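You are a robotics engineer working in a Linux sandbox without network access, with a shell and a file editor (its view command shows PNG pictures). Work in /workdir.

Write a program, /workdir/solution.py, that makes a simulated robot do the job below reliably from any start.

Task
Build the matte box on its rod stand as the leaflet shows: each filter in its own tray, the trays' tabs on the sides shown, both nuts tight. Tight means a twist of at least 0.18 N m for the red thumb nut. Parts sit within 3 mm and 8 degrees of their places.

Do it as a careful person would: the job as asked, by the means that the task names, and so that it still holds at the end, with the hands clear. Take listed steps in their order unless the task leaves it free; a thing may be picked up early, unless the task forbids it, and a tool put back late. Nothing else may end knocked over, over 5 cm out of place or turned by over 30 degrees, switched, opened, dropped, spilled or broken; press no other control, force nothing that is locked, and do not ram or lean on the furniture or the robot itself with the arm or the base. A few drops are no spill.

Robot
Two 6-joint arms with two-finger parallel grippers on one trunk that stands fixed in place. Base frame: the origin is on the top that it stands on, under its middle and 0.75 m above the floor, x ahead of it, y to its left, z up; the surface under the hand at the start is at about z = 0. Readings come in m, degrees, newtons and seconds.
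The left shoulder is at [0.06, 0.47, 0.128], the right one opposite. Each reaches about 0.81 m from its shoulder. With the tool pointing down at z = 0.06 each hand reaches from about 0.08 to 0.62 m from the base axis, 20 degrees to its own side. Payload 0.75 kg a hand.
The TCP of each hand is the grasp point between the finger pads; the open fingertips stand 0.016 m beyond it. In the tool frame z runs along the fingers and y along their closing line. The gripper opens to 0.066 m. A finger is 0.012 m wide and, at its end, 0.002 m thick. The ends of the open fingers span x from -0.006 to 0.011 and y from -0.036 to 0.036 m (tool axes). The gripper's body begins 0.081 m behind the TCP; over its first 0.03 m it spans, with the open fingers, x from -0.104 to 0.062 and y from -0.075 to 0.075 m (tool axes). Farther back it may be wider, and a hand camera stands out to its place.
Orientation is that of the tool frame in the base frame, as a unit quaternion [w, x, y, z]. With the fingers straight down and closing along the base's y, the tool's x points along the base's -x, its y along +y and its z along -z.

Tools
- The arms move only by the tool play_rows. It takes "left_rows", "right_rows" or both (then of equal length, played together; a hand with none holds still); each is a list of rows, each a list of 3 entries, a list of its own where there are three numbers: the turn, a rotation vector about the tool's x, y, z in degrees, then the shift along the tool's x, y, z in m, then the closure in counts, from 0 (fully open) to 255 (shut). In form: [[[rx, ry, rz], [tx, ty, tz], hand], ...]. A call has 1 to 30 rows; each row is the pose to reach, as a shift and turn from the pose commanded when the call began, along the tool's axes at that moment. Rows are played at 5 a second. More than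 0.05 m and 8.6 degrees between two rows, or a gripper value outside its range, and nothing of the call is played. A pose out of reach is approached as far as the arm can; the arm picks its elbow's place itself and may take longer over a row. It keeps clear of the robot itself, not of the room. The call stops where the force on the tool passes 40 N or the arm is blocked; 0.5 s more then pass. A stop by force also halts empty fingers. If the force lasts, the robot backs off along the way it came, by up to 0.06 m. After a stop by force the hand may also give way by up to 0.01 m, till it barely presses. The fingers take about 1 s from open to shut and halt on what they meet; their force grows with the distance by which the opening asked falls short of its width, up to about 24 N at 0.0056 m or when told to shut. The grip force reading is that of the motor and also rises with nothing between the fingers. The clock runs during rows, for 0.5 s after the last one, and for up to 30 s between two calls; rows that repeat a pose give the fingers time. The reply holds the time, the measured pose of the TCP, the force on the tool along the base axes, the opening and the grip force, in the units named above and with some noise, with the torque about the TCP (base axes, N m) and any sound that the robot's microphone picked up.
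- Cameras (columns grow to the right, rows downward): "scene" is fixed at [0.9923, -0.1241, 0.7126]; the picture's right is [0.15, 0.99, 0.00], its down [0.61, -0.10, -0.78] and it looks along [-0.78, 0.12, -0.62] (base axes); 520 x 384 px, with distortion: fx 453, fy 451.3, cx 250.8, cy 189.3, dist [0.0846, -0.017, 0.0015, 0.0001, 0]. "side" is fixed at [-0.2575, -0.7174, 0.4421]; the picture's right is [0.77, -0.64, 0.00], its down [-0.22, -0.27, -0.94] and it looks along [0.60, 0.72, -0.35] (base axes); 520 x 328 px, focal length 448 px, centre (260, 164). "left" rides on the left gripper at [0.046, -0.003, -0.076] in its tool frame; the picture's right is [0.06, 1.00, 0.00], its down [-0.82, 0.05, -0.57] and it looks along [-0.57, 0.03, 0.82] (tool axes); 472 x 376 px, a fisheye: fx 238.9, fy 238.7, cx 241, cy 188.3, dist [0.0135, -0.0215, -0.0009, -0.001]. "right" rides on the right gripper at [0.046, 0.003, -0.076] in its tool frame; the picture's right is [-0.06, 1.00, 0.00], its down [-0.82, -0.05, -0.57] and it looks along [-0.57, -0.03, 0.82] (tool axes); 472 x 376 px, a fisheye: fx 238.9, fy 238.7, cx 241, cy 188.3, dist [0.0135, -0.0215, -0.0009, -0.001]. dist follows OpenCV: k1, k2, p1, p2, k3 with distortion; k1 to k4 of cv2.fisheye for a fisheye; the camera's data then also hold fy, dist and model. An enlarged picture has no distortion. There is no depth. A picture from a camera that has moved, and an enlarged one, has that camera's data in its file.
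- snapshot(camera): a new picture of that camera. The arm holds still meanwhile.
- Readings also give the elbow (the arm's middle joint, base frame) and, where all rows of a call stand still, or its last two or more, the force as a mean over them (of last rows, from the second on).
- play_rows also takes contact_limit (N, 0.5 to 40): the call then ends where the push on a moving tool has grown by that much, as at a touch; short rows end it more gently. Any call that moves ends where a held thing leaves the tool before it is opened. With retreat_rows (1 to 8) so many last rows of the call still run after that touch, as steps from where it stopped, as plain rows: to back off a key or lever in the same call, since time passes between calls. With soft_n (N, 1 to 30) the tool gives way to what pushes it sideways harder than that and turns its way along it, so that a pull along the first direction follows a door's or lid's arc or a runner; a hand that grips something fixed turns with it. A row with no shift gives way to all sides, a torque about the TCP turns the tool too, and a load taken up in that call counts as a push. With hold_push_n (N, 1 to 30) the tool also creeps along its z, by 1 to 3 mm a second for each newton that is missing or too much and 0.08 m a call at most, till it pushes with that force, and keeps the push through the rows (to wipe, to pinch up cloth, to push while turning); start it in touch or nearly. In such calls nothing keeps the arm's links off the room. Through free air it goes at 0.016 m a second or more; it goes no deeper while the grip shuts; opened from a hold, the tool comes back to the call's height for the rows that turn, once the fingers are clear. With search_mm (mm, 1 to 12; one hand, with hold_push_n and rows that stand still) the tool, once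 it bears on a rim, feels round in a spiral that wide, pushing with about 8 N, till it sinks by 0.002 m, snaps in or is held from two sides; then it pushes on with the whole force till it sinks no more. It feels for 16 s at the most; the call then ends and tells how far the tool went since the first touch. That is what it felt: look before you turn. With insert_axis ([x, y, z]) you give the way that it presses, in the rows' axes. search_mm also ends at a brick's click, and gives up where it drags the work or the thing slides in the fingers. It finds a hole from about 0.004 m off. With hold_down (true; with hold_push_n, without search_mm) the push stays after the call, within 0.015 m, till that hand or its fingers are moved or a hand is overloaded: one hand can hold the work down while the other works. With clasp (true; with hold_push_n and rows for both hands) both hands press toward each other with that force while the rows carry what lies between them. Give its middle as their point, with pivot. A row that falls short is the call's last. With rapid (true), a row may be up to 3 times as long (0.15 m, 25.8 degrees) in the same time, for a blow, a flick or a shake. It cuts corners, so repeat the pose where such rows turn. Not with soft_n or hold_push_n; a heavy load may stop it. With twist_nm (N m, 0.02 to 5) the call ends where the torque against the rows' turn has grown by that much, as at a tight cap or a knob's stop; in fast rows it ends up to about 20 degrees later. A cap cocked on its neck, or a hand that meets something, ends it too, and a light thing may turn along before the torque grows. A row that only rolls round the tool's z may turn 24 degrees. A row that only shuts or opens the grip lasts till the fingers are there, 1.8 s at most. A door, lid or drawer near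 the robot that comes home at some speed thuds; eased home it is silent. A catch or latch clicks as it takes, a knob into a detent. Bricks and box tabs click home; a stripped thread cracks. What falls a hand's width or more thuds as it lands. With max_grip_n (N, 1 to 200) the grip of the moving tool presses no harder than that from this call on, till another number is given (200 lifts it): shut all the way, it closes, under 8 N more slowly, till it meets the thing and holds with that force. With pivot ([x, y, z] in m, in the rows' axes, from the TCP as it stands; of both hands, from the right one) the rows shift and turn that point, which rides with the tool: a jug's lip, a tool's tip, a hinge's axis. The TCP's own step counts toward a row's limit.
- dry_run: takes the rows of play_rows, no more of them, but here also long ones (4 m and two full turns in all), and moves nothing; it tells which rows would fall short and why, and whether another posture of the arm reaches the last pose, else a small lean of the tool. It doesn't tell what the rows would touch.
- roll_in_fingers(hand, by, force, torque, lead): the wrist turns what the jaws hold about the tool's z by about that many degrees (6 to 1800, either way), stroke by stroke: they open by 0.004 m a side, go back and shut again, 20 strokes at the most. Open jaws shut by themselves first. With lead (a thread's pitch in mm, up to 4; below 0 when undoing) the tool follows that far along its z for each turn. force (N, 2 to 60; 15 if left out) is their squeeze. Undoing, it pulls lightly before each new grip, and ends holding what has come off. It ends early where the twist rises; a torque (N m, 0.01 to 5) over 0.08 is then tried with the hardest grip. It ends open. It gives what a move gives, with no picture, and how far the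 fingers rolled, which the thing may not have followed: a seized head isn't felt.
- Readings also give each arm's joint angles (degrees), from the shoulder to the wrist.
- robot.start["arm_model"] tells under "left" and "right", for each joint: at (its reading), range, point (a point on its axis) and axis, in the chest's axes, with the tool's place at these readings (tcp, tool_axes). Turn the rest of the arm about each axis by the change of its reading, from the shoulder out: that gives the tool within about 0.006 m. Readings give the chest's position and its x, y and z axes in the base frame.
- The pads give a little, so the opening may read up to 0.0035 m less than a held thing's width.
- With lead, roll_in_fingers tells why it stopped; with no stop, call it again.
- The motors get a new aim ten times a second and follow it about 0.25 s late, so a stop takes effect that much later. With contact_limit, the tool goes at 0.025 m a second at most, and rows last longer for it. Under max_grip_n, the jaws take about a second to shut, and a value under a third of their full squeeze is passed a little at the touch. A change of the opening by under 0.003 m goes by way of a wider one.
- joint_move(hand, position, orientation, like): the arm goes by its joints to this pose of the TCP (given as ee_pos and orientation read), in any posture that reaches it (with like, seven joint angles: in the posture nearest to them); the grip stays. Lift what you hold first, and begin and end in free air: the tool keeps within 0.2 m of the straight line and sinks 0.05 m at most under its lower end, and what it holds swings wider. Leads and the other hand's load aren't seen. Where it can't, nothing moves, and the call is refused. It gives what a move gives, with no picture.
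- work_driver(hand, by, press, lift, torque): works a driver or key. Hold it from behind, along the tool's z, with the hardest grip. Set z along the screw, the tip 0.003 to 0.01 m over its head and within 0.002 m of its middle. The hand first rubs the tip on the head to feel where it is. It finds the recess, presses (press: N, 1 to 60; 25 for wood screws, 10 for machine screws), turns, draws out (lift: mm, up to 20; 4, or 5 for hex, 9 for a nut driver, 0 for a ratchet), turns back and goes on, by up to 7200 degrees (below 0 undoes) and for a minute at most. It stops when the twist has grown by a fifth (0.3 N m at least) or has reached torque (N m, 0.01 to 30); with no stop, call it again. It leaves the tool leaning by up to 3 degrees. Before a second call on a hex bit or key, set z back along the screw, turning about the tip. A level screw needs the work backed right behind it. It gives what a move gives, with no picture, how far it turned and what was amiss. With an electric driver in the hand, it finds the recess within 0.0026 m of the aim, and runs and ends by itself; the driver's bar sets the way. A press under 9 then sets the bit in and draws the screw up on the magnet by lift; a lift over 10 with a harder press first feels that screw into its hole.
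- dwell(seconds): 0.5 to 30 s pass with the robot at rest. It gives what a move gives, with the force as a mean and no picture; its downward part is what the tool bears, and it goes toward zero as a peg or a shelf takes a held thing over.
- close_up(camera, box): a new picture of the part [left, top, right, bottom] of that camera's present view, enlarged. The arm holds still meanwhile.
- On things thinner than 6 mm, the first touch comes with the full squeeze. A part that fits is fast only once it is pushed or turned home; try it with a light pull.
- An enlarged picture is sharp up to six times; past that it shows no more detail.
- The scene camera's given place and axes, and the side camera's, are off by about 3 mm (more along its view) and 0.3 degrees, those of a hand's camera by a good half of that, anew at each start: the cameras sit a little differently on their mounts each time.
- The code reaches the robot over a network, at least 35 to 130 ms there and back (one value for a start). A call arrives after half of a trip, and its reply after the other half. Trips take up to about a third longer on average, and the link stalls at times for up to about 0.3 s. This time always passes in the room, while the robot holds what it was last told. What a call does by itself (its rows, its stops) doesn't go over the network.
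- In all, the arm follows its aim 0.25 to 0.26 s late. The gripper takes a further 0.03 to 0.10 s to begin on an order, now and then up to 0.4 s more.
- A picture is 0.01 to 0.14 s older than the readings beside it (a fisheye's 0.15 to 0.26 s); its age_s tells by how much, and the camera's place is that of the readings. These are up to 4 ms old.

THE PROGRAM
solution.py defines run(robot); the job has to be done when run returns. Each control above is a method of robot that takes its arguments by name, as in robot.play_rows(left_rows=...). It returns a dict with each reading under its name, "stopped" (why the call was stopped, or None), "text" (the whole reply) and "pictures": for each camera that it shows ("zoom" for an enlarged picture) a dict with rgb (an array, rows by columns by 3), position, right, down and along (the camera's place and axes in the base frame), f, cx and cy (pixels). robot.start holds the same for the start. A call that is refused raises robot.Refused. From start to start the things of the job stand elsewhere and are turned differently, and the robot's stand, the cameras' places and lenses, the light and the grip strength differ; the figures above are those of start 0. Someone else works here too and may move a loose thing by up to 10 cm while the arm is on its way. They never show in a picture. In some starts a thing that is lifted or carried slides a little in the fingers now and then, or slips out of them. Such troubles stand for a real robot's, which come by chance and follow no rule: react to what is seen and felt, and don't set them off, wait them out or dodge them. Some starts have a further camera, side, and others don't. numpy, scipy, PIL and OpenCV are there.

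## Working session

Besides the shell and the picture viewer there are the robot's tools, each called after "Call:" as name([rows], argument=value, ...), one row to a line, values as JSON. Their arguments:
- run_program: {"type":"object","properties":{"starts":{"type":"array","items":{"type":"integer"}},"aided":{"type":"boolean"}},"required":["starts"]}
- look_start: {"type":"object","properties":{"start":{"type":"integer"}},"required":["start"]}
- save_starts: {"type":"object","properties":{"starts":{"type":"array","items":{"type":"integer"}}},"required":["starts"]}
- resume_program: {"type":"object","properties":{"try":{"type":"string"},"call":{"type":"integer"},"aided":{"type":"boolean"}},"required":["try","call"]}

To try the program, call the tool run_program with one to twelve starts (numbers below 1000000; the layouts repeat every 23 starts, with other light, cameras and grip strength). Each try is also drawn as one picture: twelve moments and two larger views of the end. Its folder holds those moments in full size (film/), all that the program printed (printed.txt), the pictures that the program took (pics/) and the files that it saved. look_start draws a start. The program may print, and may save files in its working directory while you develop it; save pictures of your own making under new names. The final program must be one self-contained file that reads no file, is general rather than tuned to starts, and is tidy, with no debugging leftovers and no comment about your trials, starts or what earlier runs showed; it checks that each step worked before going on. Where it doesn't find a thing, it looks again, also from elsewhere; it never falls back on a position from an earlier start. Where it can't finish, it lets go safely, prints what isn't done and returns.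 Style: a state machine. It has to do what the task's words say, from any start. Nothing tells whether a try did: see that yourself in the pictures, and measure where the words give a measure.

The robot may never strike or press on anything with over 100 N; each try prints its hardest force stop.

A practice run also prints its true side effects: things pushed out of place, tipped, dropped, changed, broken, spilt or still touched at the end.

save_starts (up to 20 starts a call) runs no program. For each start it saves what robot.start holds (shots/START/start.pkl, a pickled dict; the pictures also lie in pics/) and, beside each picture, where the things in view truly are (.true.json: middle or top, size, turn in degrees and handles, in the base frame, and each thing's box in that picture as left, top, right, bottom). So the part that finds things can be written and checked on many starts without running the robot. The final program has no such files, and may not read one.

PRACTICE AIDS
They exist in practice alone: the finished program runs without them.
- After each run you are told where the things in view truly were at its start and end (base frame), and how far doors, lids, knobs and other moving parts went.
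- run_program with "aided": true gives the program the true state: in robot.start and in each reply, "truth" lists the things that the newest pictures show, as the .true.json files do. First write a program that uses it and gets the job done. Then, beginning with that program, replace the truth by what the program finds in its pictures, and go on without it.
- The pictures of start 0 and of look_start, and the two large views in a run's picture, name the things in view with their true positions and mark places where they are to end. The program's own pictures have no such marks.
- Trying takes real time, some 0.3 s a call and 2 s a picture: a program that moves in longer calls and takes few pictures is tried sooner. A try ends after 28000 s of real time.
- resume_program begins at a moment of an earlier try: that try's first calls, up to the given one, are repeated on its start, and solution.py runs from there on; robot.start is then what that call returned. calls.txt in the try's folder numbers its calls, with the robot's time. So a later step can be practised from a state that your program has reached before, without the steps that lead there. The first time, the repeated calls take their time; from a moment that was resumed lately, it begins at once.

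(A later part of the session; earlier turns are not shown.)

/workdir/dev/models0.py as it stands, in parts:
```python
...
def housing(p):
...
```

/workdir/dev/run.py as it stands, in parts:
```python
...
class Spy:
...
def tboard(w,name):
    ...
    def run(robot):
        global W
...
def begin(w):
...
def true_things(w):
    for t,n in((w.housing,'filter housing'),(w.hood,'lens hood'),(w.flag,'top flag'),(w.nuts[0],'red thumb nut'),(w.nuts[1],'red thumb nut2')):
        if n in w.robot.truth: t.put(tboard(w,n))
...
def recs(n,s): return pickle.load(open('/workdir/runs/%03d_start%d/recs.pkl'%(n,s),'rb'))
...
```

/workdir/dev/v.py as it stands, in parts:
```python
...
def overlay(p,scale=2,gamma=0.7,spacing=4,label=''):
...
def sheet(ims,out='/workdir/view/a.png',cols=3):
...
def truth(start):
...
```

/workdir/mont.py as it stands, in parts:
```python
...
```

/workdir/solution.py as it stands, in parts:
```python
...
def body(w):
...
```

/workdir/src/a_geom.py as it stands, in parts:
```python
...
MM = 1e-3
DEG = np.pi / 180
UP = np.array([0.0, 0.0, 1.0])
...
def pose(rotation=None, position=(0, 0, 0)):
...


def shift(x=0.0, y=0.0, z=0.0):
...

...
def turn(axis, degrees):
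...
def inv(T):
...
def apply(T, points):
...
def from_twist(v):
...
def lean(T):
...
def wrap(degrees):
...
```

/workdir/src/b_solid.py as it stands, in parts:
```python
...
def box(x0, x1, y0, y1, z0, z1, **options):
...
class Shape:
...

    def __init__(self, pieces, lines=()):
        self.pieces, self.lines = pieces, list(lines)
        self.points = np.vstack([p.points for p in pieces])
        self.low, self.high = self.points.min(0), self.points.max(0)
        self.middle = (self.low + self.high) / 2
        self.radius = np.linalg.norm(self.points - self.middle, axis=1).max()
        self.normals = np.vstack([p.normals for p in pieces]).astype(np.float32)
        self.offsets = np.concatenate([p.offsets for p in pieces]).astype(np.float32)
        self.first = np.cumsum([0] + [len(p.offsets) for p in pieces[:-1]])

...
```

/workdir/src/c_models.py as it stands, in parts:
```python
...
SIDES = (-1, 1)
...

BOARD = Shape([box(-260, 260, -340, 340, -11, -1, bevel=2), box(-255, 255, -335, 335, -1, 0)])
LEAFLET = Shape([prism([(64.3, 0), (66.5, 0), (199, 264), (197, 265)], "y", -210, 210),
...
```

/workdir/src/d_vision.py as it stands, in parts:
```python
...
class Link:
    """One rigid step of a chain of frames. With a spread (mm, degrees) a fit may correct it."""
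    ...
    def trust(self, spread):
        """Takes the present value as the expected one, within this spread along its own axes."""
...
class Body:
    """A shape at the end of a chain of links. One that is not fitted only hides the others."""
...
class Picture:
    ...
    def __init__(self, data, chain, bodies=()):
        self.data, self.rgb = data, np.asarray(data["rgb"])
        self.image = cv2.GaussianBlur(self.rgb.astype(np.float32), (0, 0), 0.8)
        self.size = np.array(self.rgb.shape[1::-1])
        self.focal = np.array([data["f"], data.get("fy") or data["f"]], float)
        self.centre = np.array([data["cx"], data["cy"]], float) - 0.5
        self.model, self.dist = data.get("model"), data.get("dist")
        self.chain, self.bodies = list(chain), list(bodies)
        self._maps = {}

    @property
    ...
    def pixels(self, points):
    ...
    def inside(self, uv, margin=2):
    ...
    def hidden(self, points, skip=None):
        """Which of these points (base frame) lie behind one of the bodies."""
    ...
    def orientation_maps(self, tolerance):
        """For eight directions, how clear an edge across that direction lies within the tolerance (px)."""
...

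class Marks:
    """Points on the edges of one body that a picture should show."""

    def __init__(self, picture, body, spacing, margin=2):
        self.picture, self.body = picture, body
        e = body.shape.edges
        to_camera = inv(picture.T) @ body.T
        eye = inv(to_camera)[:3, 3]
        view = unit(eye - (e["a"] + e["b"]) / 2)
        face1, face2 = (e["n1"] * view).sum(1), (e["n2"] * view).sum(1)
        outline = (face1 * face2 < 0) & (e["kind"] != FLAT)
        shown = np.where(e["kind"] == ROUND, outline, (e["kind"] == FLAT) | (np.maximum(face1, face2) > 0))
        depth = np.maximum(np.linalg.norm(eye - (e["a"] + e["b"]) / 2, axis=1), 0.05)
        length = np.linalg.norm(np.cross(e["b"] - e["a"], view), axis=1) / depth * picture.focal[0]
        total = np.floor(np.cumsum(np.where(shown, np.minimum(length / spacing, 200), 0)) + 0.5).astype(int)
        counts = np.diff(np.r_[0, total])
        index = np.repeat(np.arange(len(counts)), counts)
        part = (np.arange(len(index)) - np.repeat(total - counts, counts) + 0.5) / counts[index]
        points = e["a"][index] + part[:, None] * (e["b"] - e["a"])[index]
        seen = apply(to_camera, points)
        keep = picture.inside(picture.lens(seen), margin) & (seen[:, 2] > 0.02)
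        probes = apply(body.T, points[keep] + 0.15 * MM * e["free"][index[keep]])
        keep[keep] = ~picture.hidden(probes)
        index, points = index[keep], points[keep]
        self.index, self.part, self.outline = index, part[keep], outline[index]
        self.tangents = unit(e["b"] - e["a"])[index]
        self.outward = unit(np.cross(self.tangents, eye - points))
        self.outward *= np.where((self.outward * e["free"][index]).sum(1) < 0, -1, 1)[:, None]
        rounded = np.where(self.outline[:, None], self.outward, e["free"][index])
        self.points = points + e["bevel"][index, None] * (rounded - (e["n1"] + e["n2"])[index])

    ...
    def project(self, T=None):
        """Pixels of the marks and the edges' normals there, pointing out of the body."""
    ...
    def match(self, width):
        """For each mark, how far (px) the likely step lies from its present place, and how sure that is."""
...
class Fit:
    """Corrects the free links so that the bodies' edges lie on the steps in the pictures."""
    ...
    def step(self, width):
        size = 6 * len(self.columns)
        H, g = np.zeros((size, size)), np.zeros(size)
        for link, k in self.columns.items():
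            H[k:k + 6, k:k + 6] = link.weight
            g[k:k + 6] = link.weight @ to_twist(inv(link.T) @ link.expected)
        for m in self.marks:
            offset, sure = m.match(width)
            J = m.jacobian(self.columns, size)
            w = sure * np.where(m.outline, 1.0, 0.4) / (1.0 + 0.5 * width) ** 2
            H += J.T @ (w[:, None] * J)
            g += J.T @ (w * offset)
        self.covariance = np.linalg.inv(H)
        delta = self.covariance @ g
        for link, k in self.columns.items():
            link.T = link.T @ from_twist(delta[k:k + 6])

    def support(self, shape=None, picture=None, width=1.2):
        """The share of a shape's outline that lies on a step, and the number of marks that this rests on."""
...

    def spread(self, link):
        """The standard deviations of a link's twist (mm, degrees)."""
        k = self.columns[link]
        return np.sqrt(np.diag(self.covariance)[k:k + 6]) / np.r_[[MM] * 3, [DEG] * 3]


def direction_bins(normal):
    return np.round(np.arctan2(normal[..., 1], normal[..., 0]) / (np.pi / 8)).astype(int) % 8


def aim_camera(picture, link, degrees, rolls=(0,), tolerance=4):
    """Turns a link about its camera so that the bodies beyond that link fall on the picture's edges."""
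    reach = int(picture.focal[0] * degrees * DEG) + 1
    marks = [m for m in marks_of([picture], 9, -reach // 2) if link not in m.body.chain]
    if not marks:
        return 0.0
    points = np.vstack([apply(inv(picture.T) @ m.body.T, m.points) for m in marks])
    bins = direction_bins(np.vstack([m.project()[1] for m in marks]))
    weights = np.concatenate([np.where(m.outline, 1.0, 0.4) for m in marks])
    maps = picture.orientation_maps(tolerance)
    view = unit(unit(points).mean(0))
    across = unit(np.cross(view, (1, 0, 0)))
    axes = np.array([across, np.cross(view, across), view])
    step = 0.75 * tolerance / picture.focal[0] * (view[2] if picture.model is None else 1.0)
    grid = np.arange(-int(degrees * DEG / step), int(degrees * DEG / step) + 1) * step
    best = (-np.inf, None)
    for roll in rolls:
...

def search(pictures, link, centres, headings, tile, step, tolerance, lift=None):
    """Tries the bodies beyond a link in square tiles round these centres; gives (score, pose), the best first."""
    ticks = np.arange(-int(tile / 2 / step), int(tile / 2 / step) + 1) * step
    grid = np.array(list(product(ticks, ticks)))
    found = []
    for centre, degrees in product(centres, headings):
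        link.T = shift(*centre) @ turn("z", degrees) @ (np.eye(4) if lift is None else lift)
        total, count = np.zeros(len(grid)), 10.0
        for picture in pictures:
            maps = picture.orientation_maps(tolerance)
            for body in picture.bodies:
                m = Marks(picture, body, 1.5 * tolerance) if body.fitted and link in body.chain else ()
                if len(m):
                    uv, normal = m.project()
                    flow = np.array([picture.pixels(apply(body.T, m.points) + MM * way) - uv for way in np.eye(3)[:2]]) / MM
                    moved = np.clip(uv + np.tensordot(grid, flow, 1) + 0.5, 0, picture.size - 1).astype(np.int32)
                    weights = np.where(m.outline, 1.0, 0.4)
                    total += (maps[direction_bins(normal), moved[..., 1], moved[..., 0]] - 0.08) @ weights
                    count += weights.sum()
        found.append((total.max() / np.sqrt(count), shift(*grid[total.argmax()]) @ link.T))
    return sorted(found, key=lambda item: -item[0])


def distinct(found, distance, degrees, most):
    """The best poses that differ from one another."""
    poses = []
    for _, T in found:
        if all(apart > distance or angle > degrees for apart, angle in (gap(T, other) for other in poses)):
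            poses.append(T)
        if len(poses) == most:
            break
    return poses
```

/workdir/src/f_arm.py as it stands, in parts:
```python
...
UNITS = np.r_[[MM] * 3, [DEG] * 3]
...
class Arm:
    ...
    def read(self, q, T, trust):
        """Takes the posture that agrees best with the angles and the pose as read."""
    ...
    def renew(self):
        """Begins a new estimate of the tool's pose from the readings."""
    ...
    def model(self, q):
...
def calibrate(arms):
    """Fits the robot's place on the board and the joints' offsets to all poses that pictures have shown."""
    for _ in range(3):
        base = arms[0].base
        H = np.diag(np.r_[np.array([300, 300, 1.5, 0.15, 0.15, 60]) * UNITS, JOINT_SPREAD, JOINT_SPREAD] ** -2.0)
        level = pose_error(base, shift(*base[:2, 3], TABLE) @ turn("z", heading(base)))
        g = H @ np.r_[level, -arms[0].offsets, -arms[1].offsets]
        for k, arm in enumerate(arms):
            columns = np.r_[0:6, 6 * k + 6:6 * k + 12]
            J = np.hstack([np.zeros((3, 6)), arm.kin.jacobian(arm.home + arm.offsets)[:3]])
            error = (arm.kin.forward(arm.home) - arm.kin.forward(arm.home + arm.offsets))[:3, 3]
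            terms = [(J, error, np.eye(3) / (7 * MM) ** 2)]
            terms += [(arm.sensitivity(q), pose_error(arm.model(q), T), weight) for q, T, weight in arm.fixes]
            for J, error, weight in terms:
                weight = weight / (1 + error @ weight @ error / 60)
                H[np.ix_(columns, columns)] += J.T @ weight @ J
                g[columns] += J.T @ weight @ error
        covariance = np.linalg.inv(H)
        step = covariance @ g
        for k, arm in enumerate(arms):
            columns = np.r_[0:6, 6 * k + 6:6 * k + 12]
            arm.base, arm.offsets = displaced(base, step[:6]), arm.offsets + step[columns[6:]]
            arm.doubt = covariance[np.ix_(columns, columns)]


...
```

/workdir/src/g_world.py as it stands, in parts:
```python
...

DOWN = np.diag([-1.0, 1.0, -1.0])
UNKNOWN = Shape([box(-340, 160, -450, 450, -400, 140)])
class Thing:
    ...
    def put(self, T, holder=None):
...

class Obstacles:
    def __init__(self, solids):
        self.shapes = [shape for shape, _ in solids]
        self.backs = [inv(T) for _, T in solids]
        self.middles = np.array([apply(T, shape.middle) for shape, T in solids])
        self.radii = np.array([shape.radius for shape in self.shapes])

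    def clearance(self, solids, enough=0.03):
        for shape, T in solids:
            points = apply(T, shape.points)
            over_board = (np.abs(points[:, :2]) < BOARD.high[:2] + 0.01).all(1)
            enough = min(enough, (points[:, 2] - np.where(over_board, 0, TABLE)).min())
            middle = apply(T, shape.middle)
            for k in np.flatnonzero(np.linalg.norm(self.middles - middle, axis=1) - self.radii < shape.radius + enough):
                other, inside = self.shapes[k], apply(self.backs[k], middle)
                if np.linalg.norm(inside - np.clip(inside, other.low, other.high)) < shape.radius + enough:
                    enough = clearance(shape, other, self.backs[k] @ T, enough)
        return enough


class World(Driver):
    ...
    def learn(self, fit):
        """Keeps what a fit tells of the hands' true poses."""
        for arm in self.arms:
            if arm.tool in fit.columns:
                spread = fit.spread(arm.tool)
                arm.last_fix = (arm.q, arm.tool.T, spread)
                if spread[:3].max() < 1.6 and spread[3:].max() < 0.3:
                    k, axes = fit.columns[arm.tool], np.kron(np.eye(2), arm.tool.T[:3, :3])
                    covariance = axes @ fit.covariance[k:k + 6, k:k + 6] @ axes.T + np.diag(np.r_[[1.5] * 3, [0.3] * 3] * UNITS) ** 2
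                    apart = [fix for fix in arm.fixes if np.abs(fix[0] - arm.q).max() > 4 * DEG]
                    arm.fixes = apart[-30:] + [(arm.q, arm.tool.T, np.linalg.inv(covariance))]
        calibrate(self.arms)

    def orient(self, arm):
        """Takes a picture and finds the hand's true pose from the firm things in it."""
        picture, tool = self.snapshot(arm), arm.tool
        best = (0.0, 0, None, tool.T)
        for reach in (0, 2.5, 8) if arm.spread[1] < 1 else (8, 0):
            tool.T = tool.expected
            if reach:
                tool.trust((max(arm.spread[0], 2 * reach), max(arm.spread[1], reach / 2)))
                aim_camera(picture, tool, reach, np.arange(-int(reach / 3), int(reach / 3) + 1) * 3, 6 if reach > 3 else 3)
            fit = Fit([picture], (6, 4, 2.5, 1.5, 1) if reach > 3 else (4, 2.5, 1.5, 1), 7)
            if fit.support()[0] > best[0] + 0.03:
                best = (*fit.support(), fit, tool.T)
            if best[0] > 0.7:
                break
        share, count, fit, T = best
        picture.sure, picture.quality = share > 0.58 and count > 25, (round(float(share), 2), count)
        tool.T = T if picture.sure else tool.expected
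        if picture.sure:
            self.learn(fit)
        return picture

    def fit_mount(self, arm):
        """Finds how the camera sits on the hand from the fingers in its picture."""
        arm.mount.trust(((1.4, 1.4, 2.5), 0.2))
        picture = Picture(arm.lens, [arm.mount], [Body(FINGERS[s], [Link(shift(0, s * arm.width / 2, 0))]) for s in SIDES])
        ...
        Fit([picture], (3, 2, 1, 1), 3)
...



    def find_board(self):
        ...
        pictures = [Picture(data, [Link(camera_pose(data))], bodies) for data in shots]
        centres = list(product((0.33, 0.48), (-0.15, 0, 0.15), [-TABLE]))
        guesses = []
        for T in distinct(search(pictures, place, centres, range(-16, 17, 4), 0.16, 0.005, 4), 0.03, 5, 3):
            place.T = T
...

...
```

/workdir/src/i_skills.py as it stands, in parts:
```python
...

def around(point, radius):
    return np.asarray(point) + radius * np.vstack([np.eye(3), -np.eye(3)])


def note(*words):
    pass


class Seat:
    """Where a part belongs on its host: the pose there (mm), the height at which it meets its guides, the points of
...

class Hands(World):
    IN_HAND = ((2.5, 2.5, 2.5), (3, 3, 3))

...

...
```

View /workdir/view/a.png

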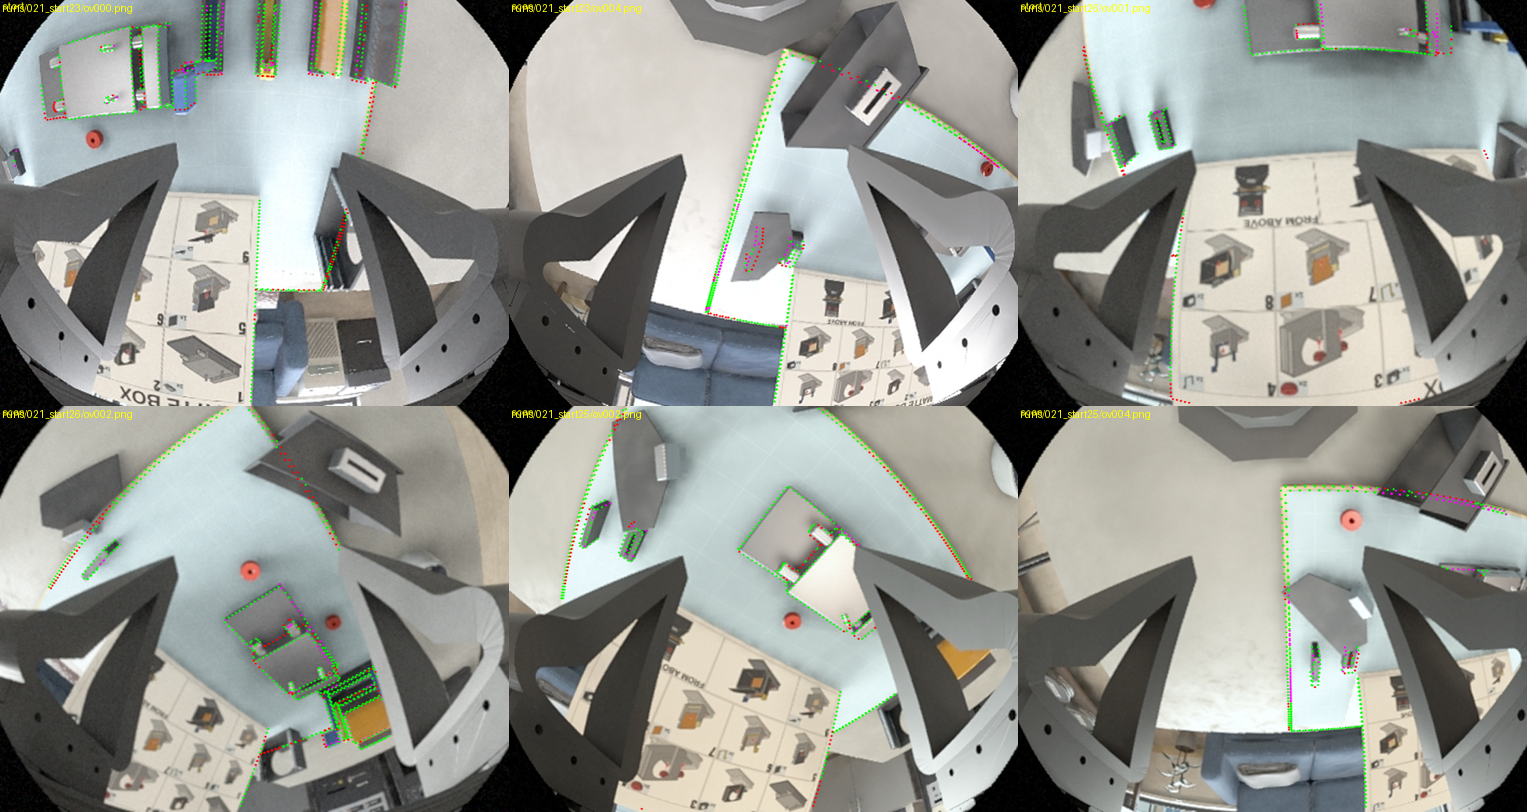

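```bash
cd /workdir && python3 - <<'E'
s=open('src/c_models.py').read()
s=s.replace("box(-255, 255, -335, 335, -1, 0)])","box(-255, 255, -335, 335, -1, -0.2)])")
open('src/c_models.py','w').write(s)

s=open('src/d_vision.py').read()
s=s.replace('''        self.index, self.part, self.outline = index, part[keep], outline[index]
''','''        self.index, self.part, self.outline = index, part[keep], outline[index]
        self.weights = np.where(self.outline, 1.0, 0.4)
        self.shares = self.weights / np.hypot(1, np.bincount(index)[index] * spacing / SAT) if len(index) else self.weights
''')
s=s.replace("w = sure * np.where(m.outline, 1.0, 0.4) / (1.0 + 0.5 * width) ** 2","w = sure * m.shares / (1.0 + 0.5 * width) ** 2")
s=s.replace("weights = np.concatenate([np.where(m.outline, 1.0, 0.4) for m in marks])","weights = np.concatenate([m.weights for m in marks])")
s=s.replace('''    def spread(self, link):''','''    def merit(self, shape=None):
        """How well all marks lie on steps, from 0 to 1."""
        hits, total = 0.0, 3.0
        for m in self.marks:
            if shape in (None, m.body.shape):
                offset, sure = m.match(1.0)
                hits += (np.minimum(2 * sure, 1) * np.exp(-0.5 * (offset / 0.9) ** 2)) @ m.shares
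                total += m.shares.sum()
        return hits / total

    def doubts(self, link):
        """Twists of 1 mm along which the link is least well known."""
        k = self.columns[link]
        covariance = self.covariance[k:k + 6, k:k + 6]
        ways = np.linalg.eigh(covariance[:3, :3])[1].T[::-1]
        return [covariance[:, :3] @ way / (way @ covariance[:3, :3] @ way) * MM for way in ways]

    def spread(self, link):''')
s=s.replace('''def direction_bins(normal):''','''def best_fit(pictures, link, starts, widths, spacing, shape=None, shakes=(), enough=1.0):
    """Fits from several poses of a link, then from poses so many mm off the best, and keeps the best."""
    links = [link for p in pictures for chain in [p.chain] + [b.chain for b in p.bodies] for link in chain
             if link.weight is not None]
    best = (-1.0, None, [link.T for link in links])

    def attempt(T, values, widths):
        for other, value in zip(links, values):
            other.T = value
        link.T = T
        fit = Fit(pictures, widths, spacing)
        return max(best, (fit.merit(shape), fit, [link.T for link in links]), key=lambda result: result[0])

    first = best[2]
    for T in starts:
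        best = attempt(T, first, widths) if best[0] < enough else best
    for size, k, sign in product(shakes, (0, 1), SIDES):
        if best[0] < enough and link in best[1].columns:
            T = best[2][links.index(link)]
            best = attempt(T @ from_twist(sign * size * best[1].doubts(link)[k]), best[2], widths[-3:])
    for other, value in zip(links, best[2]):
        other.T = value
    return best[1]


def direction_bins(normal):''')
s=s.replace("class Marks:","SAT = 60\n\n\nclass Marks:")
open('src/d_vision.py','w').write(s)

s=open('src/g_world.py').read()
a=s.index('    def orient(self, arm):'); b=s.index('    def fit_mount')
s=s[:a]+'''    def orient(self, arm):
        """Takes a picture and finds the hand's true pose from the firm things in it."""
        picture, tool, rough = self.snapshot(arm), arm.tool, arm.spread[1] > 0.9
        fit = None if rough else Fit([picture], (4, 2.5, 1.5, 1), 7)
        if rough or fit.merit() < GOOD:
            starts = [tool.T] * (not rough)
            for degrees, tolerance in ((8, 6), (3, 3)) if rough else ((2, 3),):
                tool.T = tool.expected
                aim_camera(picture, tool, degrees, np.arange(-(degrees // 3), degrees // 3 + 1) * 3, tolerance)
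                starts.append(tool.T)
            fit = best_fit([picture], tool, starts, (6, 4, 2.5, 1.5, 1), 7, shakes=(12, 6) if rough else ())
        picture.sure, picture.quality = fit.merit() > SURE, (round(float(fit.merit()), 2), fit.support()[1])
        if picture.sure:
            self.learn(fit)
        else:
            tool.T = tool.expected
        return picture

'''+s[b:]
s=s.replace("DOWN = np.diag","GOOD, SURE = 0.55, 0.4\nDOWN = np.diag")
s=s.replace("spread[:3].max() < 1.6 and spread[3:].max() < 0.3","spread[:3].max() < 2.5 and spread[3:].max() < 0.5")
s=s.replace("np.diag(np.r_[[1.5] * 3, [0.3] * 3] * UNITS) ** 2","np.diag(np.r_[[1.2] * 3, [0.25] * 3] * UNITS) ** 2")
open('src/g_world.py','w').write(s)
s=open('src/f_arm.py').read()
s=s.replace("weight / (1 + error @ weight @ error / 60)","weight / (1 + error @ weight @ error / scale)")
s=s.replace("    for _ in range(3):\n        base = arms[0].base","    for scale in (300, 60, 20, 20):\n        base = arms[0].base")
open('src/f_arm.py','w').write(s)
E
cat > dev/replay.py <<'E'
exec(open('/workdir/dev/run.py').read())
class Replay:
    def __init__(s,r): s.start=r['start']; s.r=r; s.fixed={kw['camera']:p for n,kw,p in r['extra'].get('fixed',[])[::-1] if n=='snapshot'}; s.next=None; s.truth=r['extra'].get('truth'); s.n=0
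    def snapshot(s,camera): return dict(pictures=s.fixed[camera] if camera in s.fixed else {camera:s.next})
def world(n,st,cls=None):
    global W
    r=recs(n,st); w=W=(cls or globals().get('Builder',Hands))(Replay(r)); begin(w); return w,r['shots']
def show_shot(w,x):
    arm=getattr(w,x['arm']); arm.now=x['q']; arm.width=x['width']; arm.renew(); w.robot.next=x['data']; return arm
E
cat > dev/t_orient.py <<'E'
exec(open('/workdir/dev/replay.py').read())
if len(sys.argv)>1: SAT=float(sys.argv[1])
for st in (23,24,25,26):
    w,sh=world(21,st); out=[]; t0=time.time()
    for k,x in enumerate(sh):
        if k and x['tag']=='flex' and w.housing.link is None: true_things(w)
        arm=show_shot(w,x); b=arm.tool.T.copy(); p=w.orient(arm)
        out.append((arm,arm.q,arm.tool.T,p.quality[0],gap(b,arm.tool.T)[0]/MM))
    print(st,'%.0fs'%(time.time()-t0),' '.join('%s%.2f/%.0f/%.1f'%(a.name[0],q,m,gap(a.model(qq),T)[0]/MM) for a,qq,T,q,m in out), 'rms %.2f'%np.sqrt(np.mean([gap(a.model(qq),T)[0]**2/MM**2 for a,qq,T,q,m in out])))
E
(python3 dev/t_orient.py 60 > /tmp/o1 2>&1 &  python3 dev/t_orient.py 1000 > /tmp/o2 2>&1; wait); cat /tmp/o1 /tmp/o2
```

```text
23 9s l0.72/14/2.4 r0.71/11/2.1 r0.52/11/8.0 l0.73/4/1.2 r0.51/10/13.4 l0.72/1/1.0 l0.74/2/2.0 r0.65/4/0.8 r0.71/3/1.8 r0.70/2/1.4 r0.70/3/1.5 r0.71/0/0.5 r0.69/1/0.9 r0.68/1/1.0 r0.70/3/1.9 l0.69/1/1.0 l0.78/3/2.1 l0.70/2/2.1 l0.74/3/2.6 l0.69/2/1.3 l0.71/1/1.2 rms 3.74
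24 7s l0.73/12/1.2 r0.70/7/2.5 r0.64/5/1.0 l0.73/1/1.1 r0.53/4/3.6 l0.71/1/1.1 r0.63/1/0.7 r0.62/2/0.8 r0.66/1/1.2 r0.69/2/1.0 r0.68/1/0.8 r0.64/1/1.0 r0.68/1/1.1 r0.66/1/0.8 l0.64/3/1.9 l0.73/3/1.0 l0.72/1/0.8 l0.69/3/2.1 l0.67/4/2.4 l0.68/1/1.3 rms 1.55
25 10s l0.77/5/1.5 r0.65/24/2.0 r0.65/3/2.2 l0.70/2/1.9 r0.60/8/7.8 l0.76/1/1.6 r0.65/2/1.2 r0.72/4/1.6 r0.68/1/0.5 r0.72/3/1.5 r0.75/2/1.5 r0.67/1/1.1 r0.68/2/1.4 r0.70/2/1.6 r0.71/2/1.9 l0.67/2/0.7 l0.77/4/2.4 l0.71/2/1.5 l0.70/3/2.3 l0.66/3/2.3 l0.72/2/1.6 rms 2.37
26 8s l0.70/5/3.3 r0.65/13/4.7 r0.64/6/2.0 l0.75/4/0.4 l0.73/4/0.6 r0.57/7/4.3 r0.63/2/1.4 r0.68/3/1.1 r0.67/3/2.6 r0.67/2/1.5 r0.64/2/1.2 r0.65/1/1.6 r0.66/3/2.2 l0.68/1/0.8 l0.76/3/1.9 l0.73/2/1.2 l0.75/1/0.5 l0.76/1/1.2 l0.71/1/0.9 l0.74/1/1.3 rms 2.10
23 9s l0.72/14/2.7 r0.69/10/1.3 r0.65/4/1.7 l0.72/5/1.4 r0.58/10/7.9 l0.72/1/1.0 l0.75/2/2.2 r0.63/2/0.9 r0.63/3/1.8 r0.68/2/1.9 r0.70/3/1.8 r0.71/1/0.7 r0.67/2/0.9 r0.65/1/0.4 r0.68/4/2.9 l0.68/0/0.7 l0.78/4/2.5 l0.74/3/2.5 l0.72/2/1.5 l0.70/2/1.6 l0.72/1/1.0 rms 2.41
24 9s l0.71/13/1.9 r0.72/7/1.9 r0.64/6/1.3 l0.72/1/1.2 r0.56/5/5.3 l0.71/1/1.2 r0.60/1/0.7 r0.60/2/1.2 r0.66/2/1.8 r0.69/2/1.2 r0.68/1/1.0 r0.64/1/0.6 r0.65/1/0.6 r0.65/2/1.4 l0.66/3/1.8 l0.73/4/1.2 l0.70/1/0.3 l0.67/3/2.3 l0.67/4/2.5 l0.69/1/1.2 rms 1.85
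25 10s l0.76/5/1.5 r0.66/24/2.0 r0.61/3/2.6 l0.67/3/2.6 r0.62/10/9.5 l0.76/1/1.7 r0.63/3/2.1 r0.71/4/1.2 r0.65/1/0.8 r0.70/4/1.8 r0.73/1/1.2 r0.65/1/1.3 r0.65/2/2.0 r0.69/2/1.9 r0.71/2/1.9 l0.67/3/0.8 l0.77/4/2.4 l0.69/1/0.5 l0.74/3/2.6 l0.68/2/2.1 l0.73/2/1.7 rms 2.76
26 9s l0.68/2/1.2 r0.66/14/7.1 r0.63/11/2.4 l0.73/3/1.1 l0.71/2/0.8 r0.57/7/6.1 r0.59/1/3.1 r0.62/5/2.5 r0.65/4/3.3 r0.66/3/2.1 r0.63/3/1.3 r0.64/2/1.9 r0.65/4/3.2 l0.68/1/0.2 l0.77/3/2.1 l0.73/2/1.2 l0.75/1/1.5 l0.72/1/1.3 l0.73/2/1.1 l0.74/1/0.9 rms 2.80
```

```bash
cd /workdir && python3 - <<'E'
s=open('src/b_solid.py').read()
s=s.replace('''    def __init__(self, pieces, lines=()):
        self.pieces, self.lines = pieces, list(lines)''','''    def __init__(self, pieces, lines=(), crispness=1.0):
        self.pieces, self.lines, self.crispness = pieces, list(lines), crispness''')
open('src/b_solid.py','w').write(s)
s=open('src/c_models.py').read()
s=s.replace("box(-255, 255, -335, 335, -1, -0.2)])","box(-255, 255, -335, 335, -1, -0.2)], crispness=0.15)")
open('src/c_models.py','w').write(s)
s=open('src/d_vision.py').read()
s=s.replace("        self.shares = self.weights / np.hypot(1, np.bincount(index)[index] * spacing / SAT) if len(index) else self.weights\n",
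"        self.shares = body.shape.crispness * self.weights / np.hypot(1, counts[index] * spacing / SAT)\n")
open('src/d_vision.py','w').write(s)
E
sed -i 's/^if len(sys.argv)>1: SAT=float(sys.argv\[1\])/if len(sys.argv)>1: SAT=float(sys.argv[1]); BOARD.crispness=float(sys.argv[2])/' dev/t_orient.py
(python3 dev/t_orient.py 100 0.15 > /tmp/o1 2>&1 &  python3 dev/t_orient.py 200 0.04 > /tmp/o2 2>&1; wait); cat /tmp/o1 /tmp/o2
```

```text
23 11s l0.77/14/2.4 r0.70/12/2.4 r0.56/6/2.4 l0.74/4/1.1 r0.47/2/1.2 l0.72/0/0.9 l0.76/2/1.4 r0.63/2/2.3 r0.68/4/1.6 r0.69/3/2.1 r0.71/4/2.2 r0.73/1/1.0 r0.69/1/1.1 r0.69/2/1.7 r0.71/3/2.0 l0.67/1/0.7 l0.79/3/1.7 l0.75/1/1.4 l0.74/4/3.0 l0.73/1/0.9 l0.77/1/0.7 rms 1.74
24 9s l0.75/16/2.6 r0.70/10/2.5 r0.70/6/1.7 l0.73/3/1.2 r0.59/2/2.9 l0.70/1/1.3 r0.63/2/2.4 r0.64/4/0.7 r0.65/1/1.3 r0.69/3/1.5 r0.68/1/0.6 r0.64/1/1.1 r0.68/2/1.8 r0.69/2/1.0 l0.64/3/2.6 l0.73/5/1.7 l0.71/0/0.3 l0.68/3/2.2 l0.65/4/2.7 l0.73/3/1.9 rms 1.85
25 9s l0.80/5/1.6 r0.66/23/1.4 r0.61/4/3.6 l0.73/2/2.2 r0.72/1/3.4 l0.75/1/0.8 r0.62/2/1.8 r0.73/4/1.7 r0.66/1/1.5 r0.73/5/1.4 r0.74/2/1.2 r0.66/2/1.7 r0.69/3/2.4 r0.72/2/1.4 r0.75/3/2.0 l0.65/2/0.8 l0.77/4/2.2 l0.75/2/1.2 l0.78/1/0.8 l0.72/2/1.8 l0.76/2/1.3 rms 1.87
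26 8s l0.74/4/2.1 r0.62/18/16.1 r0.68/10/9.8 l0.78/3/0.8 l0.74/2/0.4 r0.69/9/8.9 r0.61/8/2.4 r0.68/5/0.6 r0.67/5/3.5 r0.69/3/1.8 r0.64/2/1.8 r0.69/3/3.3 r0.67/2/1.2 l0.65/1/0.5 l0.76/3/2.0 l0.72/2/1.2 l0.76/1/0.7 l0.74/2/1.5 l0.75/2/1.2 l0.77/1/0.7 rms 4.94
23 9s l0.77/14/0.3 r0.70/15/2.4 r0.58/5/2.8 l0.75/2/1.1 r0.50/2/1.6 l0.72/0/1.0 l0.77/2/1.6 r0.63/2/2.5 r0.67/4/2.3 r0.69/3/2.3 r0.71/4/2.5 r0.73/1/0.9 r0.70/1/1.0 r0.70/2/1.8 r0.72/3/2.4 l0.67/0/0.7 l0.79/3/1.8 l0.75/3/2.6 l0.74/4/3.1 l0.74/1/0.9 l0.77/1/0.7 rms 1.91
24 9s l0.76/13/1.8 r0.71/7/2.2 r0.71/7/2.6 l0.74/2/1.0 r0.62/2/3.7 l0.70/1/0.9 r0.62/2/2.3 r0.64/4/0.8 r0.65/2/1.8 r0.69/3/1.9 r0.68/1/0.6 r0.64/1/0.9 r0.69/2/1.6 r0.67/1/0.6 l0.65/4/2.8 l0.73/4/1.0 l0.72/1/1.1 l0.68/3/2.6 l0.70/4/2.4 l0.73/2/1.6 rms 1.91
25 10s l0.80/5/1.7 r0.66/25/2.4 r0.65/5/3.9 l0.72/2/2.2 r0.74/1/3.5 l0.75/1/0.6 r0.57/3/3.5 r0.73/5/1.7 r0.66/2/1.8 r0.72/6/1.7 r0.73/2/1.2 r0.66/2/1.6 r0.69/3/2.8 r0.71/3/1.7 r0.76/3/2.1 l0.66/3/0.9 l0.77/3/2.1 l0.75/1/1.2 l0.78/1/0.8 l0.73/2/1.7 l0.77/1/1.2 rms 2.12
26 7s l0.76/4/1.7 r0.68/6/5.9 r0.66/8/3.2 l0.78/2/0.9 l0.74/1/0.9 r0.60/3/2.4 r0.67/3/1.6 r0.63/5/2.4 r0.67/3/3.0 r0.68/6/3.9 r0.64/2/1.2 r0.70/1/1.5 r0.66/6/4.9 l0.65/1/0.5 l0.77/3/2.1 l0.72/1/0.6 l0.76/1/0.8 l0.74/1/1.1 l0.76/1/0.8 l0.77/1/0.6 rms 2.49
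```

```bash
cd /workdir && sed -i 's/^SAT = 60/SAT = 150/' src/d_vision.py && sed -i 's/crispness=0.15)/crispness=0.2)/' src/c_models.py && python3 mont.py view/a.png 8 0.37 shots/{0..39}/pics/000_scene.png
```

```text
(no output)
```

View /workdir/view/a.png

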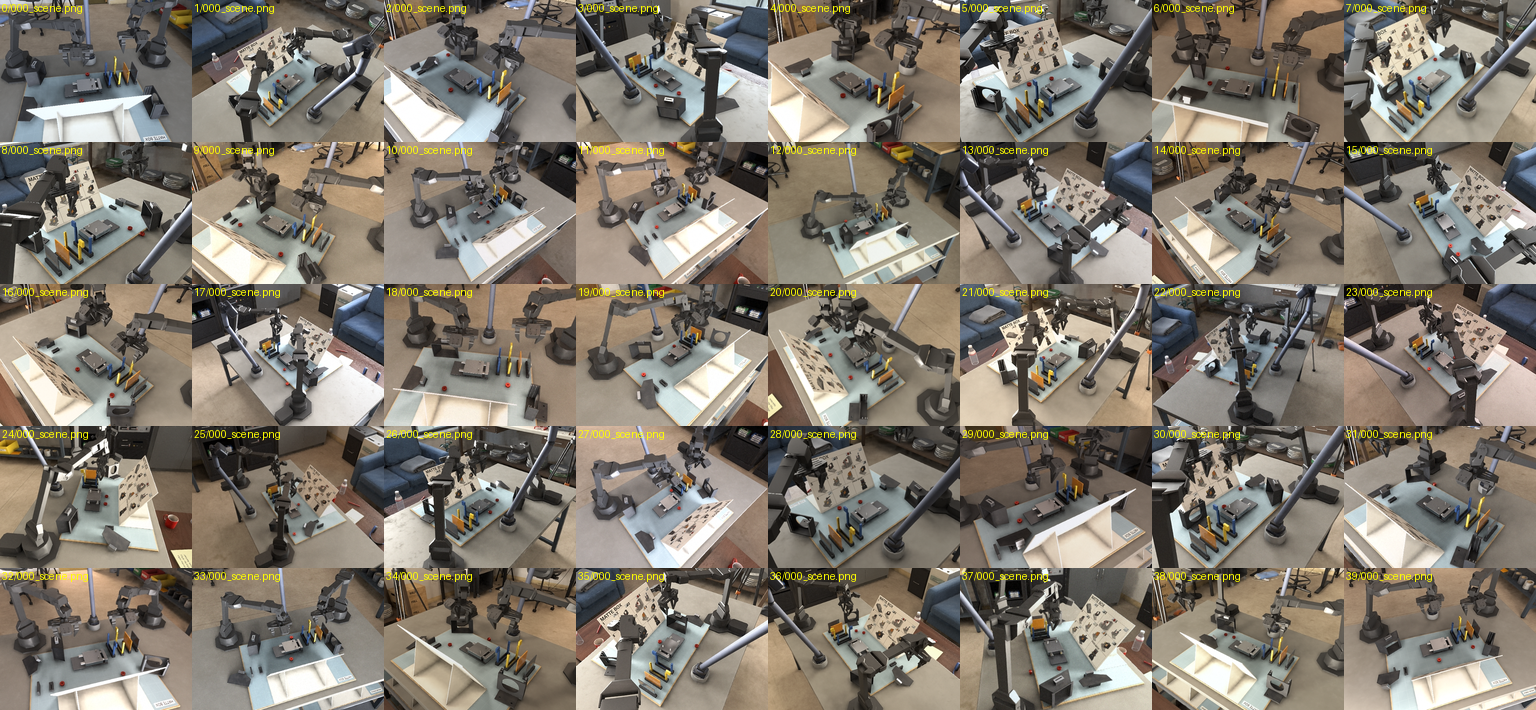

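```bash
cd /workdir && python3 - <<'E'
s=open('src/d_vision.py').read()
a=s.index('def search(pictures'); b=s.index('def distinct(')
s=s[:a].rstrip()+'''


def search(pictures, link, poses, tile, step, tolerance):
    """Slides the bodies beyond a link over a square tile round each pose; gives (score, pose), the best first."""
    ticks = np.arange(-int(tile / 2 / step), int(tile / 2 / step) + 1) * step
    grid = np.array(list(product(ticks, ticks)))
    maps = [(p.orientation_maps(tolerance) - 0.08) * p.free for p in pictures]
    found = []
    for link.T in poses:
        total, count = np.zeros(len(grid)), 10.0
        for picture, scores in zip(pictures, maps):
            for body in picture.bodies:
                m = Marks(picture, body, 1.5 * tolerance) if body.fitted and link in body.chain else ()
                if len(m):
                    uv, normal = m.project()
                    flow = np.array([picture.pixels(apply(body.T, m.points) + MM * way) - uv for way in np.eye(3)[:2]]) / MM
                    moved = np.clip(uv + np.tensordot(grid, flow, 1) + 0.5, 0, picture.size - 1).astype(np.int32)
                    total += scores[direction_bins(normal), moved[..., 1], moved[..., 0]] @ m.weights
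                    count += m.weights.sum()
        found.append((total.max() / np.sqrt(count), shift(*grid[total.argmax()]) @ link.T))
    return sorted(found, key=lambda item: -item[0])


'''+s[b:]
s=s.replace("        self._maps = {}\n","        self.free, self._maps = np.ones(self.rgb.shape[:2], bool), {}\n")
open('src/d_vision.py','w').write(s)
s=open('src/g_world.py').read()
s=s.replace('''        centres = list(product((0.33, 0.48), (-0.15, 0, 0.15), [-TABLE]))
''','''        poses = [shift(x, y, -TABLE) @ turn("z", a) for x in (0.33, 0.48) for y in (-0.15, 0, 0.15) for a in range(-16, 17, 4)]
''').replace("search(pictures, place, centres, range(-16, 17, 4), 0.16, 0.005, 4)","search(pictures, place, poses, 0.16, 0.005, 4)")
s=s.replace('''            over_board = (np.abs(points[:, :2]) < BOARD.high[:2] + 0.01).all(1)
            enough = min(enough, (points[:, 2] - np.where(over_board, 0, TABLE)).min())
''','''            enough = min(enough, (points[:, 2] - ground(points, 0.01)).min())
''')
s=s.replace('''class Obstacles:''','''def ground(points, rim=0.0):
    """The height of the board or the table under these points."""
    return np.where((np.abs(points[..., :2]) < BOARD.high[:2] + rim).all(-1), 0.0, TABLE)


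class Obstacles:''')
open('src/g_world.py','w').write(s)
E
cat > src/gg_find.py <<'E'


# ---------------------------------------------------------------- finding the loose things

BENCH = (-0.33, 0.15, -0.43, 0.43)
POSTURES = {HOUSING: [np.eye(4)], HOOD: [np.eye(4)], FLAG: [turn("y", a) for a in (0, 24, 35)]}


def lying(shape, R, x, y):
    """The pose of a shape that is turned so and touches the ground with its middle over this place."""
    T = shift(x, y) @ R @ shift(*-shape.middle)
    points = apply(T, shape.samples)
    return shift(0, 0, (ground(points) - points[:, 2]).max()) @ T


def survey(picture):
    """Marks the pixels of a picture that show free ground, and those of them that are dark or red."""
    width, height = picture.size
    uv = np.stack(np.meshgrid(np.arange(1.5, width, 4), np.arange(1.5, height, 4)), -1)
    rays, eye = picture.rays(uv), picture.T[:3, 3]
    points = eye + rays * (eye[2] / np.maximum(-rays[:, 2:], 0.1))
    free = picture.inside(uv.reshape(-1, 2), 1) & (rays[:, 2] < -0.1)
    free[free] = ~picture.hidden(points[free] + MM * UP)

    def full(mask):
        return np.kron(mask.reshape(uv.shape[:2]), np.ones((4, 4), np.uint8))[:height, :width]

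    picture.free = cv2.erode(full(free), np.ones((5, 5), np.uint8), borderValue=0) > 0
    near, on_mat = full(np.linalg.norm(points - eye, axis=1) < 0.55) > 0, full(ground(points) == 0) > 0
    grey = picture.image.mean(2)
    picture.dark = np.zeros_like(picture.free)
    for part, share in ((on_mat, 0.68), (~on_mat, 0.72)):
        if (part & near & picture.free).any():
            picture.dark |= part & (grey < share * np.percentile(grey[part & near & picture.free], 65))
    r, g, b = picture.image.transpose(2, 0, 1)
    picture.red = near & (full(free) > 0) & (r - g > 0.27 * r + 8) & (g - b < 0.4 * (r - g))


class Finder(World):
    def cells(self, x0, x1, y0, y1, step=0.03):
        """Places just over the ground at which a loose thing could lie."""
        cells = np.array(list(product(np.arange(x0, x1, step), np.arange(y0, y1, step), [0.015])))
        solids = [(t.shape, t.T) for t in self.things if t is not self.board] + [(POLE, self.left.base)]
        solids += [(ARM_BASE, arm.base @ shift(*arm.kin.shoulder)) for arm in self.arms]
        return cells[np.min([shape.distance(apply(inv(T), cells)) for shape, T in solids], 0) > 5 * MM]

    def dark_places(self, pictures, region):
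        """The middles of the tiles in which something dark lies."""
        cells = self.cells(*region, step=0.012) + 0.01 * UP
        seen, dark = np.zeros(len(cells)), np.zeros(len(cells))
        for picture in pictures:
            u, v = np.clip(picture.pixels(cells) + 0.5, 0, picture.size - 1).astype(int).T
            seen += picture.free[v, u]
            dark += picture.free[v, u] & picture.dark[v, u]
        cells, places = cells[dark > 0.6 * seen, :2], []
        while len(cells) and len(places) < 8:
            near = np.linalg.norm(cells[:, None] - cells, axis=2) < 0.055
            best = near.sum(1).argmax()
            if near[best].sum() < 9:
                break
            places.append(cells[near[best]].mean(0))
            cells = cells[np.linalg.norm(cells - places[-1], axis=1) > 0.065]
        return places

    def recognise(self, shape, pictures, places, postures):
        """The pose at which a shape fits the pictures best, and how well."""
        link, found = Link(np.eye(4)), []
        others = {p: [Body(b.shape, b.chain, False) for b in p.bodies] for p in pictures}

        def views(point):
            def shown(p):
                u, v = np.clip(p.pixels(around(point, 0.04)) + 0.5, 0, p.size - 1).astype(int).T
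                return p.free[v, u].mean() / np.linalg.norm(p.T[:3, 3] - point)
            return [p for p in sorted(pictures, key=shown)[-3:] if shown(p) > 0.5]

        for x, y in places:
            near = views(np.array([x, y, shape.middle[2]]))
            for p in near:
                p.bodies = [Body(shape, [link])]
            poses = [lying(shape, turn("z", a) @ R, x, y) for R in postures for a in range(0, 360, 12)]
            found += search(near, link, poses, 0.11, 0.005, 6)[:12]
        best = (0.0, None)
        for T in distinct(sorted(found, key=lambda item: -item[0]), 0.02, 20, 5):
            middle = apply(T, shape.middle)
            near = views(middle)
            for p in near:
                p.bodies = others[p] + [Body(shape, [link])]
            link.T = T = lying(shape, pose(T[:3, :3]), *middle[:2])
            link.trust(((15, 15, 8), 8))
            over_edge = np.ptp(ground(apply(T, shape.points), -0.01)) > 0
            tips = [turn(axis, a) for axis in "xy" for a in (-8, 8)] * bool(over_edge)
            starts = [T] + [lying(shape, tip @ pose(T[:3, :3]), *middle[:2]) for tip in tips]
            fit = best_fit(near, link, starts, (7, 4, 2.5, 1.5), 6, shape, enough=0.7)
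            note("candidate", link.T, fit.merit(shape), fit.support(shape))
            best = max(best, (fit.merit(shape) * min(1.0, fit.support(shape)[1] / 50), link.T), key=lambda item: item[0])
        for p in pictures:
            p.bodies = others[p]
        return best

    def red_places(self, pictures):
        """Where something red of a nut's size lies; the surest first."""
        sightings = []
        for picture in pictures:
            _, _, stats, centres = cv2.connectedComponentsWithStats(picture.red.astype(np.uint8))
            eye = picture.T[:3, 3]
            for area, centre in zip(stats[1:, cv2.CC_STAT_AREA], centres[1:]):
                ray = picture.rays(centre)[0]
                point = eye + ray * (8 * MM - eye[2]) / ray[2]
                point = eye + ray * (8 * MM + ground(point) - eye[2]) / ray[2]
                distance = np.linalg.norm(point - eye)
                size = area * (distance / picture.focal[0]) ** 2 / (np.pi * 0.013 ** 2)
                if 0.2 < size < 2:
                    sightings.append((min(size, 1) / distance, point))
        places = []
        for _, point in sorted(sightings, key=lambda item: -item[0]):
            if all(np.linalg.norm(point - other) > 0.024 for other in places):
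                places.append(point)
        return places
E
python3 - <<'E'
s=open('/workdir/src/i_skills.py').read()
blk='''def around(point, radius):
    return np.asarray(point) + radius * np.vstack([np.eye(3), -np.eye(3)])


'''
s=s.replace(blk,'').replace('''def note(*words):
    pass


''','').replace("class Hands(World):","class Hands(Finder):")
open('/workdir/src/i_skills.py','w').write(s)
s=open('/workdir/src/a_geom.py').read()
s=s.rstrip()+'\n\n\n'+blk+'''def note(*words):
    pass
'''
open('/workdir/src/a_geom.py','w').write(s)
E
cat > dev/t_find.py <<'E'
exec(open('/workdir/dev/replay.py').read())
VERB=len(sys.argv)>3
def note(*a):
    if VERB: print('      ',a[0],tw(a[1]).round(),*np.round(a[2:3],2),np.round(a[3],2))
def err(w,T,name,shape):
    t=w.robot.truth[name]; G=tboard(w,name)
    return '%s d%s yaw%+.0f tilt %.0f/%d'%(name.split()[-1],((apply(T,shape.middle)-apply(G,[0,0,t['size'][2]/2]))/MM).round(),wrap(np.arctan2(T[1,0],T[0,0])/DEG-t['yaw']),lean(T),t['tilt'])
ims=[]
for st in eval(sys.argv[2]):
    w,sh=world(int(sys.argv[1]),st); pics=[]; t0=time.time()
    for x in sh:
        if x['tag'] in('flex',): continue
        arm=show_shot(w,x); p=w.orient(arm); p.chain=[Link(arm.tool.T,(1.5,.3)),arm.mount]; survey(p); pics.append(p)
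    places=w.dark_places(pics,BENCH); out=[]
    if VERB: print(np.round(np.array(places)*1000).tolist())
    for t,name in((w.housing,'filter housing'),(w.hood,'lens hood'),(w.flag,'top flag')):
        m,T=w.recognise(t.shape,pics,places,POSTURES[t.shape]); out.append('%.2f '%m+(err(w,T,name,t.shape) if T is not None else 'none'))
        if m>0.4: t.put(T); places=[q for q in places if np.linalg.norm(q-t.middle[:2])>0.06]
    reds=w.red_places(pics)
    out.append('reds %d '%len(reds)+' '.join('%.0f'%(min([np.linalg.norm(r[:2]-tboard(w,n)[:2,3]) for r in reds]+[9])/MM) for n in('red thumb nut','red thumb nut2') if n in w.robot.truth))
    print(st,'%.0fs'%(time.time()-t0),len(pics),' | '.join(out),flush=True)
    for p in pics if VERB else ():
        p.bodies+=[Body(t.shape,t.chain) for t in(w.housing,w.hood,w.flag) if t.link]
        im=overlay(p,1,spacing=3); im[p.dark&p.free]=im[p.dark&p.free]//2+np.uint8([0,0,100]); im[~p.free]//=3; im[p.red]=(255,0,255); ims.append(im)
if VERB: sheet([cv2.resize(i,None,fx=.8,fy=.8,interpolation=cv2.INTER_AREA) for i in ims],cols=4)
E
python3 dev/t_find.py 21 "[24]" v; python3 dev/t_find.py 21 "[23,25,26]"
```

```text
[[-17.0, 362.0], [-300.0, -9.0], [-250.0, -265.0], [-269.0, -148.0], [-125.0, 125.0], [-46.0, 13.0], [53.0, 403.0], [-190.0, -203.0]]
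       candidate [ 26. 354.  -3.  -2.   8. 136.] 0.72 [  0.86 135.  ]
       candidate [-250. -262.  -11.    1.   -3.   -9.] 0.31 [  0.4 137. ]
       candidate [-223. -155.   -5.   -3.    1.  171.] 0.25 [  0.35 140.  ]
       candidate [  9. 379. -11.  -2.   0. 106.] 0.39 [  0.45 184.  ]
       candidate [-233. -170.   -7.    2.   -1.  163.] 0.23 [  0.31 154.  ]
       candidate [-226. -240.    3.    3.    1.  167.] 0.71 [  0.83 158.  ]
       candidate [-228. -243.    7.   -2.    1.  -13.] 0.49 [  0.59 135.  ]
       candidate [-297.  -63.   -5.  -19.  -10. -178.] 0.31 [  0.36 103.  ]
       candidate [-323.  -32.    2.   -9.   12. -109.] 0.34 [ 0.44 43.  ]
       candidate [-297. -127.    3.   24.    6.  176.] 0.26 [  0.29 131.  ]
       candidate [ -3. -21.   6. -28.  26. 175.] 0.37 [  0.49 130.  ]
       candidate [-202. -185.  -13.   49.   16. -162.] 0.44 [  0.47 106.  ]
       candidate [-220. -188.   -9.   -3.   -2.  -13.] 0.36 [ 0.42 97.  ]
       candidate [-19. -15.   4.   3.  11.   5.] 0.34 [  0.42 139.  ]
       candidate [-211. -184.   -1.  -55.   -1.  156.] 0.35 [  0.46 136.  ]
24 15s 6 0.72 housing d[ 0. -0. -1.] yaw-1 tilt 7/7 | 0.71 hood d[-2. -1.  3.] yaw-0 tilt 3/0 | 0.44 flag d[-249.  142.  -10.] yaw+116 tilt 35/22 | reds 2 2 2
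23 15s 7 0.70 housing d[ 0. -0. -3.] yaw-0 tilt 1/0 | 0.77 hood d[ 0. -1.  1.] yaw+0 tilt 1/0 | 0.86 flag d[-0.  0. -1.] yaw+1 tilt 2/0 | reds 2 1 1
25 14s 6 0.77 housing d[ 2. -1.  0.] yaw-1 tilt 6/6 | 0.84 hood d[-1.  1.  2.] yaw+0 tilt 4/5 | 0.74 flag d[-2.  1.  3.] yaw-1 tilt 27/27 | reds 2 2 2
26 12s 6 0.71 housing d[ 1.  0. -2.] yaw-0 tilt 1/0 | 0.74 hood d[-4.  2. -5.] yaw-0 tilt 11/9 | 0.42 flag d[-289.  364.   24.] yaw-59 tilt 6/36 | reds 2 2 4
```

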